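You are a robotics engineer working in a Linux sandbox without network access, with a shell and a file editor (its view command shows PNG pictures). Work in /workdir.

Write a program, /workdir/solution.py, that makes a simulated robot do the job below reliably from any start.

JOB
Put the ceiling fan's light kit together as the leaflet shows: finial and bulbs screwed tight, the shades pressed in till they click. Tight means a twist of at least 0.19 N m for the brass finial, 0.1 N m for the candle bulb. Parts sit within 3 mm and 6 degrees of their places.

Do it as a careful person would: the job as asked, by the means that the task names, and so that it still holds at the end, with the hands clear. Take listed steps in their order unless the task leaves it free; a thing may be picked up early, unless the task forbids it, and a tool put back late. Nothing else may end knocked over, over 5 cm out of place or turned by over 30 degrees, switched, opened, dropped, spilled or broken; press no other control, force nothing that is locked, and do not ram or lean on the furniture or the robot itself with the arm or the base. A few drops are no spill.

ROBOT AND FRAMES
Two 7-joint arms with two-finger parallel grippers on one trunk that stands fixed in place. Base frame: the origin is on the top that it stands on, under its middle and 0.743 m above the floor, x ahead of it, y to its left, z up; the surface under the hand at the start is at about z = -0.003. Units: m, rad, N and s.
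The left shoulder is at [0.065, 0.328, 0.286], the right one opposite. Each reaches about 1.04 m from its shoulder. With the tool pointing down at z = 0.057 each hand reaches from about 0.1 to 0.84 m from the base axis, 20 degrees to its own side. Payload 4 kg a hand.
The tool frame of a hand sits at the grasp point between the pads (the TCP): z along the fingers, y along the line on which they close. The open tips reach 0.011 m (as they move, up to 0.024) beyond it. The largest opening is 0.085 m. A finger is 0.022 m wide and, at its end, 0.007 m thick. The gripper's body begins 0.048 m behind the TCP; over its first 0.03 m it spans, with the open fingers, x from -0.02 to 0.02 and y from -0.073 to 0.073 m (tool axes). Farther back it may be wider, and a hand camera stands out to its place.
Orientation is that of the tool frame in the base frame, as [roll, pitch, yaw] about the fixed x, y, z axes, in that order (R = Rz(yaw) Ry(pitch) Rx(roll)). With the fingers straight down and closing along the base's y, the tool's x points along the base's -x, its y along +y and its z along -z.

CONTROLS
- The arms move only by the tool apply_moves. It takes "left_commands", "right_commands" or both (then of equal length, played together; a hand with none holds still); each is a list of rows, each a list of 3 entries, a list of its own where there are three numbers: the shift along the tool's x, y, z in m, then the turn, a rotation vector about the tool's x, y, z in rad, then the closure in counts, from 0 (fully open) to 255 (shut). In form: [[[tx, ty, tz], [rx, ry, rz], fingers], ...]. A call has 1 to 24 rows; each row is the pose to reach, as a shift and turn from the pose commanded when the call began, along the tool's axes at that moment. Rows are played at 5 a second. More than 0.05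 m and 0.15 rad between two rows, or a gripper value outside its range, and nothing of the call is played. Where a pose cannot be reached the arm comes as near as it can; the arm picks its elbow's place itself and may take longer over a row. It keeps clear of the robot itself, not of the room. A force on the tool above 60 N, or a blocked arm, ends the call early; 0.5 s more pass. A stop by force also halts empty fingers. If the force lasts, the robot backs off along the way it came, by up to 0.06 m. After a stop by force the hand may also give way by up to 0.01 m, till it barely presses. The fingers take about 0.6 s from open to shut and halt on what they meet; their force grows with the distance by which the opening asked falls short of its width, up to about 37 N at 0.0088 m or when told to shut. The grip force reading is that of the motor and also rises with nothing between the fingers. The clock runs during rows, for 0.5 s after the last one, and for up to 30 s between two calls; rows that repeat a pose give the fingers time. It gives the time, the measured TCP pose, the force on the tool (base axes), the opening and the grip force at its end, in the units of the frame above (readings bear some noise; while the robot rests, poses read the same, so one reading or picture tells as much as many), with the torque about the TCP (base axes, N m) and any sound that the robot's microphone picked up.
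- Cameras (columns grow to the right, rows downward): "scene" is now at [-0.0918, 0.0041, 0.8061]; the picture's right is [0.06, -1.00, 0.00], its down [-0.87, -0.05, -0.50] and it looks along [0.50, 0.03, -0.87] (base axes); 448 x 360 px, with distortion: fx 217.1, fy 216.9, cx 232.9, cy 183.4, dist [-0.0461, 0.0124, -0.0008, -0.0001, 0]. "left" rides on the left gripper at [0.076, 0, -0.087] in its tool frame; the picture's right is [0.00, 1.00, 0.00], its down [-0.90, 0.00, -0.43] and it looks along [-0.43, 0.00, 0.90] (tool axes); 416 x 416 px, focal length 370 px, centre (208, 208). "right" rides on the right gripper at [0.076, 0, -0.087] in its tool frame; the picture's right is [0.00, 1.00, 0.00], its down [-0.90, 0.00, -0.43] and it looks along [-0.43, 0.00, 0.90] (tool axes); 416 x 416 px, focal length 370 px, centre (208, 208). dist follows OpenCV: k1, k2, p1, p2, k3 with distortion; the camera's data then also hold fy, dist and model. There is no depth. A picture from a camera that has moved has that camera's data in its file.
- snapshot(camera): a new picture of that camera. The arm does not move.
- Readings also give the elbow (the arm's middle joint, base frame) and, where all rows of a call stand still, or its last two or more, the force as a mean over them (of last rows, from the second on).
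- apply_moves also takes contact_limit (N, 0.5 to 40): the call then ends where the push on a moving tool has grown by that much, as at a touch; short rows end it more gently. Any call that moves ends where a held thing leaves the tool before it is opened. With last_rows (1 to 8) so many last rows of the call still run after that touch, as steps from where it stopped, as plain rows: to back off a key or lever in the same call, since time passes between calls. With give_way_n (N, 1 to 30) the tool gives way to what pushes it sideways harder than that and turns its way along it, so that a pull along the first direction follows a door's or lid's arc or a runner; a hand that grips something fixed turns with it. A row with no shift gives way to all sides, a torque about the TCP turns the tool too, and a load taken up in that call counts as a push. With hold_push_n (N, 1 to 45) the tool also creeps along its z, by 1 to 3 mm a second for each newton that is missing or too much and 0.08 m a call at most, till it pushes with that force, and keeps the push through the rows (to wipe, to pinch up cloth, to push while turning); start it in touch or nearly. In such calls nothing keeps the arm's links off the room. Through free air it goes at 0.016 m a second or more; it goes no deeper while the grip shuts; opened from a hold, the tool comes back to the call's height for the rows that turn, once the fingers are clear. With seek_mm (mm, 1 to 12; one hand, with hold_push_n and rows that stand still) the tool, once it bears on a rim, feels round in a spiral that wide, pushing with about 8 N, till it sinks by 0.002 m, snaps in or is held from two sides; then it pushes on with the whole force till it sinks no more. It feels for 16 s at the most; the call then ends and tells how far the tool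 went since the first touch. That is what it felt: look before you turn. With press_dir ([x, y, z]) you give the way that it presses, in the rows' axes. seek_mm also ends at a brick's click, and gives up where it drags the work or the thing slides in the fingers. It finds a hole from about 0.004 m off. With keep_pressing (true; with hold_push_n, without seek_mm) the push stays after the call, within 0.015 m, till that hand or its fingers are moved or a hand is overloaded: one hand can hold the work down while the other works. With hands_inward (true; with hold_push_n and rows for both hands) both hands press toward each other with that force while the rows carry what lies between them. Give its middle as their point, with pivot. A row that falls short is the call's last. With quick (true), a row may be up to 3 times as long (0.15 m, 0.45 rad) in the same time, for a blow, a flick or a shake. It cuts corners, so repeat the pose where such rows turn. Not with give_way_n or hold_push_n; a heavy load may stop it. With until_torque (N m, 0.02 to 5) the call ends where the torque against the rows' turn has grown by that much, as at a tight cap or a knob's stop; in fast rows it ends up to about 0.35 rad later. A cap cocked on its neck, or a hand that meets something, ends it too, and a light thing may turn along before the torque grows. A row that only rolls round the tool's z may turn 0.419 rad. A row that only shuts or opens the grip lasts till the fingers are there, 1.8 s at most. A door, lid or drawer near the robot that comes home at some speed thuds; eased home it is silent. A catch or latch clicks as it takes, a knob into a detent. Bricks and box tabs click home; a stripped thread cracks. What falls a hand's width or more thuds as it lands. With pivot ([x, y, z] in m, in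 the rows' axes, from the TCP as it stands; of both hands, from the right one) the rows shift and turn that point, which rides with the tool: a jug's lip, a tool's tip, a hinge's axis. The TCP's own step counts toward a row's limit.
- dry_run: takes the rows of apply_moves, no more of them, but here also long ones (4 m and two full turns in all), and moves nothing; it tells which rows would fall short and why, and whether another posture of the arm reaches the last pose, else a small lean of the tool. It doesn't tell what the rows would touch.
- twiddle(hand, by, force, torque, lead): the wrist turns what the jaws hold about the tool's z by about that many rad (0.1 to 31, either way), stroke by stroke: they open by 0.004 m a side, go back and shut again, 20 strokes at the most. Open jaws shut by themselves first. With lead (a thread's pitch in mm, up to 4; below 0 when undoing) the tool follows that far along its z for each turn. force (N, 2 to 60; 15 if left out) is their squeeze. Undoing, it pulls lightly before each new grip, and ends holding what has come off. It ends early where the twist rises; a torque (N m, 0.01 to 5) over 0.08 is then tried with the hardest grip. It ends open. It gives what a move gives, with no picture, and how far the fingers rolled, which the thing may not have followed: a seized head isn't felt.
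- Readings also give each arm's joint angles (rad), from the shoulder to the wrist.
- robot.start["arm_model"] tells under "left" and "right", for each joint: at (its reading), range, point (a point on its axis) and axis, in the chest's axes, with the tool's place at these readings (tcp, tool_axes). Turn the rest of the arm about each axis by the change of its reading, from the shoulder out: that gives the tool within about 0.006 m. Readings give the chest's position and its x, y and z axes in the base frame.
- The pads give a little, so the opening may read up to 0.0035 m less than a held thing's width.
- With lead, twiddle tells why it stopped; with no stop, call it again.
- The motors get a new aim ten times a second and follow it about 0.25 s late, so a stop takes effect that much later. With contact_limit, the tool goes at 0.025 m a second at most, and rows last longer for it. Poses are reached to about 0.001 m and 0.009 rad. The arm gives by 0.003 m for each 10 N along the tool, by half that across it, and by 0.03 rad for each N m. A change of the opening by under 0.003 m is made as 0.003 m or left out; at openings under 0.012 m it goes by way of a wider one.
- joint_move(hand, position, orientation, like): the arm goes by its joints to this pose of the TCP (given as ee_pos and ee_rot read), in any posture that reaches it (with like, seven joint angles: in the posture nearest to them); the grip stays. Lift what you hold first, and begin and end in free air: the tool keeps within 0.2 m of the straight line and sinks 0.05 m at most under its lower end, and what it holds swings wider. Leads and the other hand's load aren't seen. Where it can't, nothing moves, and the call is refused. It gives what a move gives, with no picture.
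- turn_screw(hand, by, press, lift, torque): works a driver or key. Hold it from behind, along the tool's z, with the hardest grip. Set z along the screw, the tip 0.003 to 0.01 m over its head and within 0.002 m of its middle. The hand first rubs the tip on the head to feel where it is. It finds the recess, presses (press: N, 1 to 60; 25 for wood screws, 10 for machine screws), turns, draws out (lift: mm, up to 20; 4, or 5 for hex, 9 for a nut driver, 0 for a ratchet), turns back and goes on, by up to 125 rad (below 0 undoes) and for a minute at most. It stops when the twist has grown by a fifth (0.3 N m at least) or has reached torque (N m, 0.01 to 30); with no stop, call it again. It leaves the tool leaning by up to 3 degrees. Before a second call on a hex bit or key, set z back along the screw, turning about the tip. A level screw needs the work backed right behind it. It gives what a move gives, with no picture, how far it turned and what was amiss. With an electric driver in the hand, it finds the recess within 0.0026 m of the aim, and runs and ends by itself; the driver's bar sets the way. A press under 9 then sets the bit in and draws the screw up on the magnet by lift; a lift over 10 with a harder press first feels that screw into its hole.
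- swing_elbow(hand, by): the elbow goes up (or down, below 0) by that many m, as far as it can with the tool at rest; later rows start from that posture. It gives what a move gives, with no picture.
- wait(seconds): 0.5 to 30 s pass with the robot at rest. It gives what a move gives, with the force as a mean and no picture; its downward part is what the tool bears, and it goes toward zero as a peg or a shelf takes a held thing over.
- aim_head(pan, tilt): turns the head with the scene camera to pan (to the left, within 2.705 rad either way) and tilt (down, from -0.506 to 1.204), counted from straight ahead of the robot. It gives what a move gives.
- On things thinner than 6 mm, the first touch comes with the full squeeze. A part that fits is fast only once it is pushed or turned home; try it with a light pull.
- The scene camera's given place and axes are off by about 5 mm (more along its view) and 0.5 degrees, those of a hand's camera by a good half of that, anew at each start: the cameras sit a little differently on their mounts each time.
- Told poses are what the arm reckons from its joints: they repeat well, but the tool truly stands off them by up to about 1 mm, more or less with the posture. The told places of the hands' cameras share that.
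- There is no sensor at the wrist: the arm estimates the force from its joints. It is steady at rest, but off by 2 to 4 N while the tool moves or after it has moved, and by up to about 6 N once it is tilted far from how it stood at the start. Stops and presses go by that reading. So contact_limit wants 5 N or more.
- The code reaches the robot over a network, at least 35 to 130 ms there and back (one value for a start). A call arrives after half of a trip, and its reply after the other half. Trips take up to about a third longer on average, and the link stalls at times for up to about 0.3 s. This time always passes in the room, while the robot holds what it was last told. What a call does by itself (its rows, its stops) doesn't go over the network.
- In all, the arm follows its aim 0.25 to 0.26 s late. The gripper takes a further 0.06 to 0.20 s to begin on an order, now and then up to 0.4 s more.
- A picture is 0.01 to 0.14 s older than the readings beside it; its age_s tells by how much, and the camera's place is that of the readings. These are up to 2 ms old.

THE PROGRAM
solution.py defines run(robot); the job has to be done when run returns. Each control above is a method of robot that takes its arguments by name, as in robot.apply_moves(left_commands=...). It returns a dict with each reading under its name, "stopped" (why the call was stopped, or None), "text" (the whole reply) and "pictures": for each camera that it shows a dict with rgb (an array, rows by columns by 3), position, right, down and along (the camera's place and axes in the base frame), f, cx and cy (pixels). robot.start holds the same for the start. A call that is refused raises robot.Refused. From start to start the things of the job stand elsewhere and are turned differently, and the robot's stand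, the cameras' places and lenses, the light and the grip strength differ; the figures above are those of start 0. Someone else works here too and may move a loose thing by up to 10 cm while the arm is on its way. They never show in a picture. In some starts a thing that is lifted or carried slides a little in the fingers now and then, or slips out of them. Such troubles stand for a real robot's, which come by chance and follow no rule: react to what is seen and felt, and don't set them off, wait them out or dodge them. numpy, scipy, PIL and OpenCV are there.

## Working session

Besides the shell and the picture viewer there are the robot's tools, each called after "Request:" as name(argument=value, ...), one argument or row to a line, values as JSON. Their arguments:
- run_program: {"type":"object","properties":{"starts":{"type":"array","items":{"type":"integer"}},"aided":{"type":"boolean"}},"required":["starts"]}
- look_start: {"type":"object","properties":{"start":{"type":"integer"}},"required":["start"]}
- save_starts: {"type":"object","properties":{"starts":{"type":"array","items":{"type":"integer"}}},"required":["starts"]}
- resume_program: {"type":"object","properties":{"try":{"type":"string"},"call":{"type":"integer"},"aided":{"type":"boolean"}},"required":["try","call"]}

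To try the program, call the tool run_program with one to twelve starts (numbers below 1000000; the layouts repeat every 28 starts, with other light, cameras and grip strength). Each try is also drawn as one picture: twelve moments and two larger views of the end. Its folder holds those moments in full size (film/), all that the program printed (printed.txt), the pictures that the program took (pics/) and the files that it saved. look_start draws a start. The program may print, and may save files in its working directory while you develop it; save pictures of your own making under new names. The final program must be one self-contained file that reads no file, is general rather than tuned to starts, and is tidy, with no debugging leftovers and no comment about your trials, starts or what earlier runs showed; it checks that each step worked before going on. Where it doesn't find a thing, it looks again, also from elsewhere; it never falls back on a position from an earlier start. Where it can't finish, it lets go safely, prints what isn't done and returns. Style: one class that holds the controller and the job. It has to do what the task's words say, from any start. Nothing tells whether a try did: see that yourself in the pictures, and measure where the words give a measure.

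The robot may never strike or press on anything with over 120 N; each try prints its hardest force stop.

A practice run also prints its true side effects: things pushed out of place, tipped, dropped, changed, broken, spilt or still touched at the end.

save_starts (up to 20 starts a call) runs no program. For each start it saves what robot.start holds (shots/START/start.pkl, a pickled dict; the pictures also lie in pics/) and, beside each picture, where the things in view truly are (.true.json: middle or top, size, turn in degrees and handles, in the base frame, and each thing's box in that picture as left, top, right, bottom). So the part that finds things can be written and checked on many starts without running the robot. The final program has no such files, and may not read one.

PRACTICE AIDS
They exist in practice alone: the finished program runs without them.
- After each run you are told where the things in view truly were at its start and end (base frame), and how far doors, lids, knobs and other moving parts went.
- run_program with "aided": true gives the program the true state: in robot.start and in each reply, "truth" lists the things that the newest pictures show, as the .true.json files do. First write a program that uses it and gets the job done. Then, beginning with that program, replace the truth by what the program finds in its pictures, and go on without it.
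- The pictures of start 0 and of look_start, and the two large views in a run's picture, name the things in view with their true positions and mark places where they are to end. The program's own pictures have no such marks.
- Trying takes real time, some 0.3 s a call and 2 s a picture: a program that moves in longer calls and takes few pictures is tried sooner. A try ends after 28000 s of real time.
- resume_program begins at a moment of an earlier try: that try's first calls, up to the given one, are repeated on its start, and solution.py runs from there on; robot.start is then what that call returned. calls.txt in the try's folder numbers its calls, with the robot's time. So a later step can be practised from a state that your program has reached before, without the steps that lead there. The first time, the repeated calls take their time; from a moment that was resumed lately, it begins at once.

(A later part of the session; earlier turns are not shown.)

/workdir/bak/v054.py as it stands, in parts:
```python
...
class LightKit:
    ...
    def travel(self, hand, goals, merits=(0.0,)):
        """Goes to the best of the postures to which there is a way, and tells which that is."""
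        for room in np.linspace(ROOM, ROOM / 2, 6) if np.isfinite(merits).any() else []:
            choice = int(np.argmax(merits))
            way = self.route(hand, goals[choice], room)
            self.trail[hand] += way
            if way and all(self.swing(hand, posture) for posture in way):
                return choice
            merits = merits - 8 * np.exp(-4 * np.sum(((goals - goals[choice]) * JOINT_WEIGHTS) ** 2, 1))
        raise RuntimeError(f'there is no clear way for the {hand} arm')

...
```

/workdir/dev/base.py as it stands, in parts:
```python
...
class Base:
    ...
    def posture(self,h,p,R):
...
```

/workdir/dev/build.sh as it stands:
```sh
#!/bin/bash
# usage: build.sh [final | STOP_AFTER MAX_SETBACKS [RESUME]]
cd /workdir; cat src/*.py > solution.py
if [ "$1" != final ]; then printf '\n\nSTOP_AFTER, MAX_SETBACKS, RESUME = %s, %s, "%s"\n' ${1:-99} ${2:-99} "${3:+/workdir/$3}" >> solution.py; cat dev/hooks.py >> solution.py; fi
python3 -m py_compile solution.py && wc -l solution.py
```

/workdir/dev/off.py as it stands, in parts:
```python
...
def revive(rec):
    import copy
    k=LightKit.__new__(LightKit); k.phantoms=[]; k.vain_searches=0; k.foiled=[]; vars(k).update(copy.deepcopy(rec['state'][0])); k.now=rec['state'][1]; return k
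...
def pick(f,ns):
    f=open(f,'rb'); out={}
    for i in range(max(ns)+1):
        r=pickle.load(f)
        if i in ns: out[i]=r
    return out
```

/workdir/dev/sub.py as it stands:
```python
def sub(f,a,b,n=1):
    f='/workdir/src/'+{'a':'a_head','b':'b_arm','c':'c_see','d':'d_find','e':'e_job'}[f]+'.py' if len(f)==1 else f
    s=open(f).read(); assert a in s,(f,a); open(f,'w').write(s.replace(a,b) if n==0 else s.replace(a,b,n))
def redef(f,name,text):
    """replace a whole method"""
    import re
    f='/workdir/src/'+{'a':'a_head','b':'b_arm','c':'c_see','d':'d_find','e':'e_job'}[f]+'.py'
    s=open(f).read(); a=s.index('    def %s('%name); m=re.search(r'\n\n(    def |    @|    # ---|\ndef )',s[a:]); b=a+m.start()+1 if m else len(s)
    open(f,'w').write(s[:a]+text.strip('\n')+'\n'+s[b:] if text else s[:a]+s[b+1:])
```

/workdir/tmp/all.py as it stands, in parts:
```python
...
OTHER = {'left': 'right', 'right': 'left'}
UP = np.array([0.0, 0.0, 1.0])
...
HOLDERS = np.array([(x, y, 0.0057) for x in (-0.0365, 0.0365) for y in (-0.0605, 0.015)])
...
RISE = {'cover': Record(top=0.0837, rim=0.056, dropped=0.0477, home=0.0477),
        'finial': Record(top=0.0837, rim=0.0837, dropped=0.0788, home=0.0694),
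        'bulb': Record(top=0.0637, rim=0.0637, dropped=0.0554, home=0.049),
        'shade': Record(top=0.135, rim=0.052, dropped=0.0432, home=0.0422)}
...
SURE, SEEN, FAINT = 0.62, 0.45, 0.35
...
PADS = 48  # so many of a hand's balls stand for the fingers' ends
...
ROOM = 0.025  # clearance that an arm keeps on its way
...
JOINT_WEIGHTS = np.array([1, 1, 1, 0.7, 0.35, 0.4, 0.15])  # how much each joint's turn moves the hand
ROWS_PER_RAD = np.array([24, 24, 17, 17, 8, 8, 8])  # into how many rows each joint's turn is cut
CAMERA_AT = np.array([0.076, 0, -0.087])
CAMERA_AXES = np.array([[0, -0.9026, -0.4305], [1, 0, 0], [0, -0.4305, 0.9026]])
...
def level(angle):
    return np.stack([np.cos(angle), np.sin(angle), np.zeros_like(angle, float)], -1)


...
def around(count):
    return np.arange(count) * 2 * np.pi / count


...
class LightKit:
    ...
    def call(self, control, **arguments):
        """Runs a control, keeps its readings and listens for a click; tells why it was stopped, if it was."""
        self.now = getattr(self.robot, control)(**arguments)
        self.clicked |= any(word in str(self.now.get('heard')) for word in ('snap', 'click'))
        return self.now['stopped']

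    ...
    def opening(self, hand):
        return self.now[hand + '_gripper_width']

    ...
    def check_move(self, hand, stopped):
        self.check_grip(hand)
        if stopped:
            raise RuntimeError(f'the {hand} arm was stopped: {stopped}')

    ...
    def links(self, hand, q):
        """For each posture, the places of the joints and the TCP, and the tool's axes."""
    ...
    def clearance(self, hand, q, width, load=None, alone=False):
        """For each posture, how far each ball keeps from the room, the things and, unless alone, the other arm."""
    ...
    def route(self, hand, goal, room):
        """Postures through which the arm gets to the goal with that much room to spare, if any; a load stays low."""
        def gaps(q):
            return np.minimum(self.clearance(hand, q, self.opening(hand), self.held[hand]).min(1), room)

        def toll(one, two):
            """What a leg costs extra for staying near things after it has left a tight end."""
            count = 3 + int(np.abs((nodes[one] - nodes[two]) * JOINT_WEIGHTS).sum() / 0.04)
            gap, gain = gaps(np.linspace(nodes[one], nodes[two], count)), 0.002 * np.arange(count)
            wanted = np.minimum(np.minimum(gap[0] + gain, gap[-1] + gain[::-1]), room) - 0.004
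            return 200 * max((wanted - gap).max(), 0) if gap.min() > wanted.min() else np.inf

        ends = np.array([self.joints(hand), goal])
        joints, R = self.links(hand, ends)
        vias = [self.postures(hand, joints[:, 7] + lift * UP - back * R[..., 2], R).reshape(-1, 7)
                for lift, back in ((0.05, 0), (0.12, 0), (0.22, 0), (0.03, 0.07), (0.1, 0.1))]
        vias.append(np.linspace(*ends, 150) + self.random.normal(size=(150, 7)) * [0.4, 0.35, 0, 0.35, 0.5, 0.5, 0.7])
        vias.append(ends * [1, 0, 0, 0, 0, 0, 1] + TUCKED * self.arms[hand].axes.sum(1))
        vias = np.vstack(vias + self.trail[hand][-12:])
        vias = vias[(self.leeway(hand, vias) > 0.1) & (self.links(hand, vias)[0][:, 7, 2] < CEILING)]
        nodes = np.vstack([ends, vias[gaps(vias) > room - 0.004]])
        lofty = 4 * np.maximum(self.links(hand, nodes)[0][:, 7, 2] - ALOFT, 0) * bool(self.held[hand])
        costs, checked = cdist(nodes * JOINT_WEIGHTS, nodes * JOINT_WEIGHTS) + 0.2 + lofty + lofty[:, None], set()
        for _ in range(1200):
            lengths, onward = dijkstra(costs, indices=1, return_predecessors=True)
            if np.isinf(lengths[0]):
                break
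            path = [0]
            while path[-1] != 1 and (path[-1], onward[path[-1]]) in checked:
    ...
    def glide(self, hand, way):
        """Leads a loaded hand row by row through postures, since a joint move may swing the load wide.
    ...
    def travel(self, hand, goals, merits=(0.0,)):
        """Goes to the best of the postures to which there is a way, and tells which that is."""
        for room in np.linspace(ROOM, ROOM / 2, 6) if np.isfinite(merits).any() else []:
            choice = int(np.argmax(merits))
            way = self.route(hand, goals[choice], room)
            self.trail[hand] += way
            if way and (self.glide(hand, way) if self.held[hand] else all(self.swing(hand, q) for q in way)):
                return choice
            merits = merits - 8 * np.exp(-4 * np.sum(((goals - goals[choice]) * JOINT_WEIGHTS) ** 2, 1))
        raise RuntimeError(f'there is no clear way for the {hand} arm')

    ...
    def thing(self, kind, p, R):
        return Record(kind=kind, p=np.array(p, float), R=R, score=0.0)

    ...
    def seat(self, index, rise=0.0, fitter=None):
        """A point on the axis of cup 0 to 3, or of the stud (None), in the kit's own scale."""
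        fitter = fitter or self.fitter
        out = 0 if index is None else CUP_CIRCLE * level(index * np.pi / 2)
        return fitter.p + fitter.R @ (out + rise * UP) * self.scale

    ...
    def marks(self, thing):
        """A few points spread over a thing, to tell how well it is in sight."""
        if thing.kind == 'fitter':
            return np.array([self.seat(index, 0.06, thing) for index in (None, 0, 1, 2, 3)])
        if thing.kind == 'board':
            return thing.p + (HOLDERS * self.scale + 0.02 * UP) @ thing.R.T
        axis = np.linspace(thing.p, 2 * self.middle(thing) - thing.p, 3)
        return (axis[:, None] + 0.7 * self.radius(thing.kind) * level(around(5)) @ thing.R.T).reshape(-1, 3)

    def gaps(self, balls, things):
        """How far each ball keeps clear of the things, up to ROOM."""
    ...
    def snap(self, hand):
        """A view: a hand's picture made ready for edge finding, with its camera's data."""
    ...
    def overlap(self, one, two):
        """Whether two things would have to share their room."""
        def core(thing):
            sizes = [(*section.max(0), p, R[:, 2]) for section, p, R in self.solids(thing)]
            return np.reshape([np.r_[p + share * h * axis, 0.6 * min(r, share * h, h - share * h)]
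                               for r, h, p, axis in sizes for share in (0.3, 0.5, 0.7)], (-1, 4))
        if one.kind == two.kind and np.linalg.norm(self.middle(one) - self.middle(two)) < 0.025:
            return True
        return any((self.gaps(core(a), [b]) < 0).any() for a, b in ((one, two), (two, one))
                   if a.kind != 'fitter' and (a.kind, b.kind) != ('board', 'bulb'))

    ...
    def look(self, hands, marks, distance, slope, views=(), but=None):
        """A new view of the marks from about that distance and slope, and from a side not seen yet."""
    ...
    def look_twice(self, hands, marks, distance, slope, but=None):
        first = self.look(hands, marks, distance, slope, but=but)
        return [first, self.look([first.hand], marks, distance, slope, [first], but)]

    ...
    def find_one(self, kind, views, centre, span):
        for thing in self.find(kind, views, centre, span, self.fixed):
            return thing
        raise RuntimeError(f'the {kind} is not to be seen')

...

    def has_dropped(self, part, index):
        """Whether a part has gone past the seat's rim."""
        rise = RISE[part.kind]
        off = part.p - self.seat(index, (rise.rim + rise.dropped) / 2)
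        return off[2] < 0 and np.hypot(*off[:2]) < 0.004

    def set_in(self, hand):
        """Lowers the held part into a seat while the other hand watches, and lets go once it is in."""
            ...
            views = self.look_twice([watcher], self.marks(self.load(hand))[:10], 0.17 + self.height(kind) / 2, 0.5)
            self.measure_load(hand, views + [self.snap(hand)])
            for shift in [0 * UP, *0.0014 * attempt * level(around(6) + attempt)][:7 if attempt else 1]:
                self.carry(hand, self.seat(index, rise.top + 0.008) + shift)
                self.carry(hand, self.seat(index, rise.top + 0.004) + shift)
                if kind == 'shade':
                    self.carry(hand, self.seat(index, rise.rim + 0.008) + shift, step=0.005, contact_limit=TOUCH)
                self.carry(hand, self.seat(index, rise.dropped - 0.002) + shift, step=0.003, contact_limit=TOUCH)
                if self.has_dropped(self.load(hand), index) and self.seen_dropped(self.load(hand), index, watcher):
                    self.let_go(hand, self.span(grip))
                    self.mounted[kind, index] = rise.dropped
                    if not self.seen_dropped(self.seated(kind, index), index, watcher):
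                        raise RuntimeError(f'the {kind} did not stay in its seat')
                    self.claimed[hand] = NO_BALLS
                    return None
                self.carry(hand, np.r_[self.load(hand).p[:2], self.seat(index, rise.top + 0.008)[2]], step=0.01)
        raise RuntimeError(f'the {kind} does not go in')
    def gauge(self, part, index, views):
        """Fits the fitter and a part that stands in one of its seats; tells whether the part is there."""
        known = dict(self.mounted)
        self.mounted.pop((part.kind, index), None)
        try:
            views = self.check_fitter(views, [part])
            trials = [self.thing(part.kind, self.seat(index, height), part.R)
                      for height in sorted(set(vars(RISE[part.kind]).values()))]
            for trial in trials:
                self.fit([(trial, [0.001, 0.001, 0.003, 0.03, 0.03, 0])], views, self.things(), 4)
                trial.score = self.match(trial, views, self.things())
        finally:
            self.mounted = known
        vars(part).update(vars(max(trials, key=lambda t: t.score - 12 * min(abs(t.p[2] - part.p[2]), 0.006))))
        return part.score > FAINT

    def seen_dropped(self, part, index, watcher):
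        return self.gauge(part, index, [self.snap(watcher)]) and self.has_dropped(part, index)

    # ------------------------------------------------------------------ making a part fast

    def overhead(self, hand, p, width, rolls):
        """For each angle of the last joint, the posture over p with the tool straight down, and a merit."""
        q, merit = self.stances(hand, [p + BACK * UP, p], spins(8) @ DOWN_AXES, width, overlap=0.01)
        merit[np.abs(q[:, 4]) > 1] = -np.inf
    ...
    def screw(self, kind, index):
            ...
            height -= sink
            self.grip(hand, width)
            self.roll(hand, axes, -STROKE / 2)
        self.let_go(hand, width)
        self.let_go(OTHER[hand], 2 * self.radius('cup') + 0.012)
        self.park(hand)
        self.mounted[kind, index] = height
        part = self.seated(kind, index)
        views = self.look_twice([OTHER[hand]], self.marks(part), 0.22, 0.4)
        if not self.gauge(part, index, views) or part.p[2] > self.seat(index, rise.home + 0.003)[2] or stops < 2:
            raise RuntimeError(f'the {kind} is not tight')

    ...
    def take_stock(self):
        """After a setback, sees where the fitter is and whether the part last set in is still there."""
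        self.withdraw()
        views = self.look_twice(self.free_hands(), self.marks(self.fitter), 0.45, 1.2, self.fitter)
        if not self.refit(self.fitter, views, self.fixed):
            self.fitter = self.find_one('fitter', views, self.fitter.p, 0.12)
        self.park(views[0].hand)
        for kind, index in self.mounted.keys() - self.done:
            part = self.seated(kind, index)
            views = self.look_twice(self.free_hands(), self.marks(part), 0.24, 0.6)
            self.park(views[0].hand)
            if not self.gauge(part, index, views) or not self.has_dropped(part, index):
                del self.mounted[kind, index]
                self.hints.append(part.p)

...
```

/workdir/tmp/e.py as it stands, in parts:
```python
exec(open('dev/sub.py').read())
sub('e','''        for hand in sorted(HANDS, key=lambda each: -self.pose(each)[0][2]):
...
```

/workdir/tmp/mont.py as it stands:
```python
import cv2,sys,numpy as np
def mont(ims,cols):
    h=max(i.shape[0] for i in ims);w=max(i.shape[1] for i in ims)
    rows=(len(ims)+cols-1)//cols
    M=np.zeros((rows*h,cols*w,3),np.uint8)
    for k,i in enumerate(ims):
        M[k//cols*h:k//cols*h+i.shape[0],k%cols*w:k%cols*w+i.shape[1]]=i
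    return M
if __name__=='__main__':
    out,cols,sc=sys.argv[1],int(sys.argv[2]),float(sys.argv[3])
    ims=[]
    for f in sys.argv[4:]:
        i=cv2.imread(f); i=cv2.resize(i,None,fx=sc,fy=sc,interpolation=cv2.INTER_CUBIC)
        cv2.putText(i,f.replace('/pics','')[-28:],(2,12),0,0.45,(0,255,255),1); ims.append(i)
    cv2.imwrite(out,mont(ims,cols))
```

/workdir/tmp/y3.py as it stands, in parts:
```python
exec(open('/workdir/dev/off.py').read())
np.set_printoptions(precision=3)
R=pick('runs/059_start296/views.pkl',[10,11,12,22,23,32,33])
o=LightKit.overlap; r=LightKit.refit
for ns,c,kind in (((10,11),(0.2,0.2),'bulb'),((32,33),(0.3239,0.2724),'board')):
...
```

View /workdir/tmp/v.png

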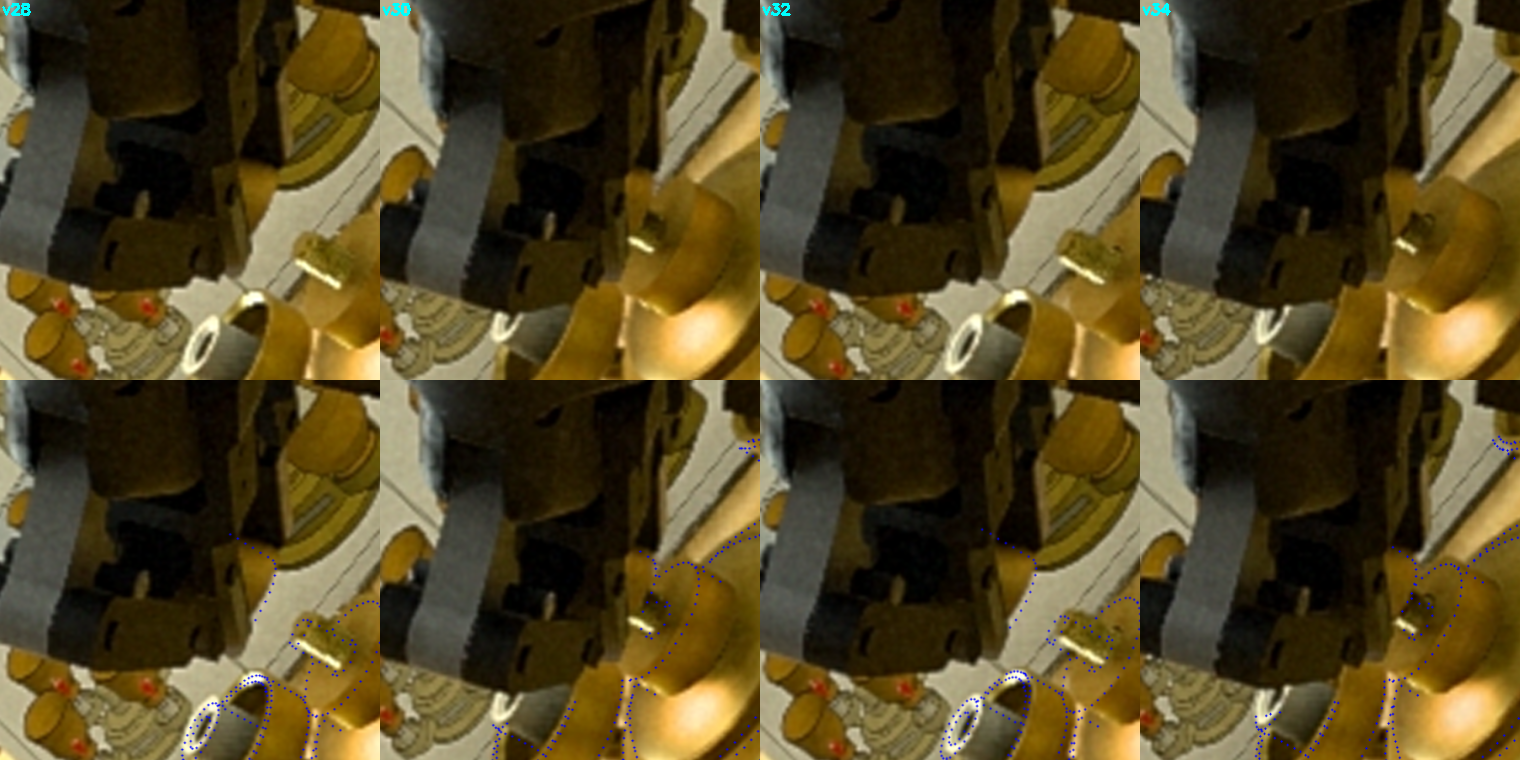

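```bash
cd /workdir && cat > tmp/ed.py <<'E'
exec(open('dev/sub.py').read())
redef('b','glide','')
sub('a','''ROWS_PER_RAD = np.array([24, 24, 17, 17, 8, 8, 8])  # into how many rows each joint's turn is cut
''','')
sub('b','''            if way and (self.glide(hand, way) if self.held[hand] else all(self.swing(hand, q) for q in way)):
''','''            if way and all(self.swing(hand, posture) for posture in way):
''')
redef('b','swing','''
    def swing(self, hand, goal, halvings=4):
        """Moves the joints evenly to a posture, in legs on which the tool goes nearly straight.

        With a load the legs are short, so that it isn't swung wide. Tells whether the arm got
        there: the robot may refuse a leg, or end it in another posture.
        """
        q = np.linspace(self.joints(hand), goal, 9)
        joints, R = self.links(hand, q)
        tcp = joints[:, 7]
        sinks = min(tcp[0, 2], tcp[-1, 2]) - tcp[:, 2].min()
        strays = np.linalg.norm(tcp - np.linspace(tcp[0], tcp[-1], 9), axis=1).max()
        short = not self.held[hand] or np.ptp(q, axis=0).max() < 0.5
        if not halvings or short and sinks < 0.035 and strays < 0.15:
            with contextlib.suppress(self.robot.Refused):
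                stopped = self.call('joint_move', hand=hand, position=tcp[-1].tolist(), like=goal.tolist(),
                                    orientation=Rotation.from_matrix(R[-1]).as_euler('xyz').tolist())
                self.check_move(hand, stopped)
                return np.abs(self.joints(hand) - goal).max() < 0.5
        return halvings > 0 and self.swing(hand, q[4], halvings - 1) and self.swing(hand, goal, halvings - 1)
''')
sub('b','''            return np.minimum(self.clearance(hand, q, self.opening(hand), self.held[hand]).min(1), room)
''','''            return self.clearance(hand, q, self.opening(hand), self.held[hand])
''')
sub('b','''0.002 * np.arange(count)
            wanted = np.minimum(np.minimum(gap[0] + gain, gap[-1] + gain[::-1]), room) - 0.004
            return 200 * max((wanted - gap).max(), 0) if gap.min() > wanted.min() else np.inf
''','''0.002 * np.arange(count)[:, None]
            first, last = (np.minimum(end, max(end.min(), 0)) for end in gap[[0, -1]])
            wanted = np.minimum(np.minimum(first + gain, last + gain[::-1]), room) - 0.004
            return 200 * max((wanted - gap).max(), 0) if (gap > wanted.min(0)).all() else np.inf
''')
sub('b','vias[gaps(vias) > room - 0.004]','vias[gaps(vias).min(1) > room - 0.004]')
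sub('d',"""if a.kind != 'fitter' and (a.kind, b.kind) != ('board', 'bulb'))""","""if a.kind != 'fitter' and {a.kind, b.kind} != {'board', 'bulb'})""")
sub('c',"""            return thing.p + (HOLDERS * self.scale + 0.02 * UP) @ thing.R.T
""","""            return thing.p + (0.065 * level(around(8)) + 0.02 * UP) @ thing.R.T
""")
redef('e','has_dropped','''
    def has_dropped(self, part, index):
        """Whether a part has gone past the seat's rim."""
        rise = RISE[part.kind]
        off = part.p - self.seat(index, (rise.rim + rise.dropped) / 2)
        return off[2] < 0 and np.hypot(*off[:2]) < 0.004
''')
sub('e','''seats; tells whether the part is there."""''','''seats; gives the part as seen, or None."""''')
sub('e','''        vars(part).update(vars(max(trials, key=lambda t: t.score - 12 * min(abs(t.p[2] - part.p[2]), 0.006))))
        return part.score > FAINT
''','''        best = max(trials, key=lambda t: t.score - 12 * min(abs(t.p[2] - part.p[2]), 0.006))
        return best if best.score > FAINT else None
''')
redef('e','seen_dropped','''
    def seen_dropped(self, part, index, watcher):
        """Whether a part is seen down in its seat; one that is hard to make out is looked at from elsewhere."""
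        view = self.snap(watcher)
        seen = self.gauge(part, index, [view]) or self.gauge(part, index, [
            self.look([watcher], self.marks(part), 0.2, 0.5, [view], self.fitter), self.snap(OTHER[watcher])])
        return seen and self.has_dropped(seen, index)
''')
sub('e','''        views = self.look_twice([OTHER[hand]], self.marks(part), 0.22, 0.4)
        if not self.gauge(part, index, views) or part.p[2] > self.seat(index, rise.home + 0.003)[2] or stops < 2:
''','''        seen = self.gauge(part, index, self.look_twice([OTHER[hand]], self.marks(part), 0.22, 0.4))
        if not seen or seen.p[2] > self.seat(index, rise.home + 0.003)[2] or stops < 2:
''')
sub('e','''            if not self.gauge(part, index, views) or not self.has_dropped(part, index):
''','''            seen = self.gauge(part, index, views)
            if not seen or not self.has_dropped(seen, index):
''')
sub('e','''            self.fitter = self.find_one('fitter', views, self.fitter.p, 0.12)
''','''            views = self.look_twice([views[0].hand], self.random.normal(self.fitter.p, 0.1, (8, 3)), 0.7, 1.2)
            self.fitter = self.find_one('fitter', views, self.fitter.p, 0.3)
''')
E
python3 tmp/ed.py && dev/build.sh 99 14 && awk 'length>120' src/*.py; python3 tmp/y3.py | grep "^\["; cat > tmp/y1.py <<'E'
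exec(open('/workdir/dev/off.py').read())
np.set_printoptions(precision=2)
for st,v,h,goal in ((292,136,'left',[-0.47,-0.1,0,1.5,0,1.6,0.08]),(298,87,'left',[-0.13,0.88,0.01,1.59,-0.86,1.13,-0.73]),(305,76,'right',[-0.51,-0.1,0.04,1.5,0,1.6,0.49])):
    k=revive(pick(f'runs/059_start{st}/views.pkl',[v])[v]); a=k.joints(h); t0=time.time(); way=k.route(h,np.array(goal),ROOM); print(st,len(way),time.time()-t0)
    for b in way:
        print((k.clearance(h,np.linspace(a,b,15),k.opening(h),alone=True)[:,:PADS+11].min(1)*1e3).round()); a=b
E
python3 tmp/y1.py
```

```text
1525 solution.py
[('board', array([0.289, 0.196, 0.003])), ('cover', array([0.323, 0.273, 0.015])), ('bulb', array([0.247, 0.046, 0.009])), ('bulb', array([0.324, 0.138, 0.043])), ('bulb', array([0.324, 0.211, 0.042])), ('bulb', array([0.218, 0.206, 0.017])), ('finial', array([0.241, 0.274, 0.019]))]
[('bulb', array([0.246, 0.047, 0.011])), ('bulb', array([0.255, 0.296, 0.048])), ('bulb', array([0.223, 0.361, 0.051])), ('board', array([0.197, 0.332, 0.004])), ('cover', array([0.196, 0.414, 0.015])), ('finial', array([0.124, 0.378, 0.022]))]
292 4 3.016613721847534
[22. 25. 25. 24. 22. 21. 20. 19. 19. 19. 19. 21. 23. 25. 25.]
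[25. 25. 25. 25. 25. 25. 25. 25. 25. 25. 25. 25. 25. 25. 25.]
[25. 25. 25. 25. 25. 25. 25. 25. 25. 25. 25. 25. 25. 25. 25.]
[25. 25. 25. 25. 25. 25. 25. 25. 25. 25. 25. 25. 25. 25. 25.]
298 2 0.33092498779296875
[25. 18. 25. 25. 25. 25. 25. 25. 25. 25. 25. 25. 25. 25. 25.]
[25. 25. 25. 25. 25. 25. 25. 25. 25. 25. 25. 25. 25. 25. 17.]
305 3 0.5168836116790771
[19. 24. 14. 25. 25. 25. 25. 25. 25. 25. 25. 25. 25. 25. 25.]
[25. 25. 25. 25. 25. 25. 25. 25. 25. 25. 25. 25. 25. 25. 25.]
[25. 25. 25. 25. 25. 25. 25. 25. 25. 25. 25. 25. 25. 25. 25.]
```

```bash
cd /workdir && ls && wc -l src/*.py solution.py && cat dev/build.sh && ls runs | tail -20
```

```text
__pycache__
bak
dev
pics
runs
shots
solution.py
src
start0
tmp
   211 src/a_head.py
   225 src/b_arm.py
   268 src/c_see.py
   219 src/d_find.py
   503 src/e_job.py
  1525 solution.py
  2951 total
#!/bin/bash
# usage: build.sh [final | STOP_AFTER MAX_SETBACKS [RESUME]]
cd /workdir; cat src/*.py > solution.py
if [ "$1" != final ]; then printf '\n\nSTOP_AFTER, MAX_SETBACKS, RESUME = %s, %s, "%s"\n' ${1:-99} ${2:-99} "${3:+/workdir/$3}" >> solution.py; cat dev/hooks.py >> solution.py; fi
python3 -m py_compile solution.py && wc -l solution.py
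054_start289
054_start293
054_start294
054_start295
055_start280
056_start280
057_start280
058_start280
059_start280
059_start292
059_start296
059_start297
059_start298
059_start299
059_start300
059_start301
059_start302
059_start303
059_start304
059_start305
```

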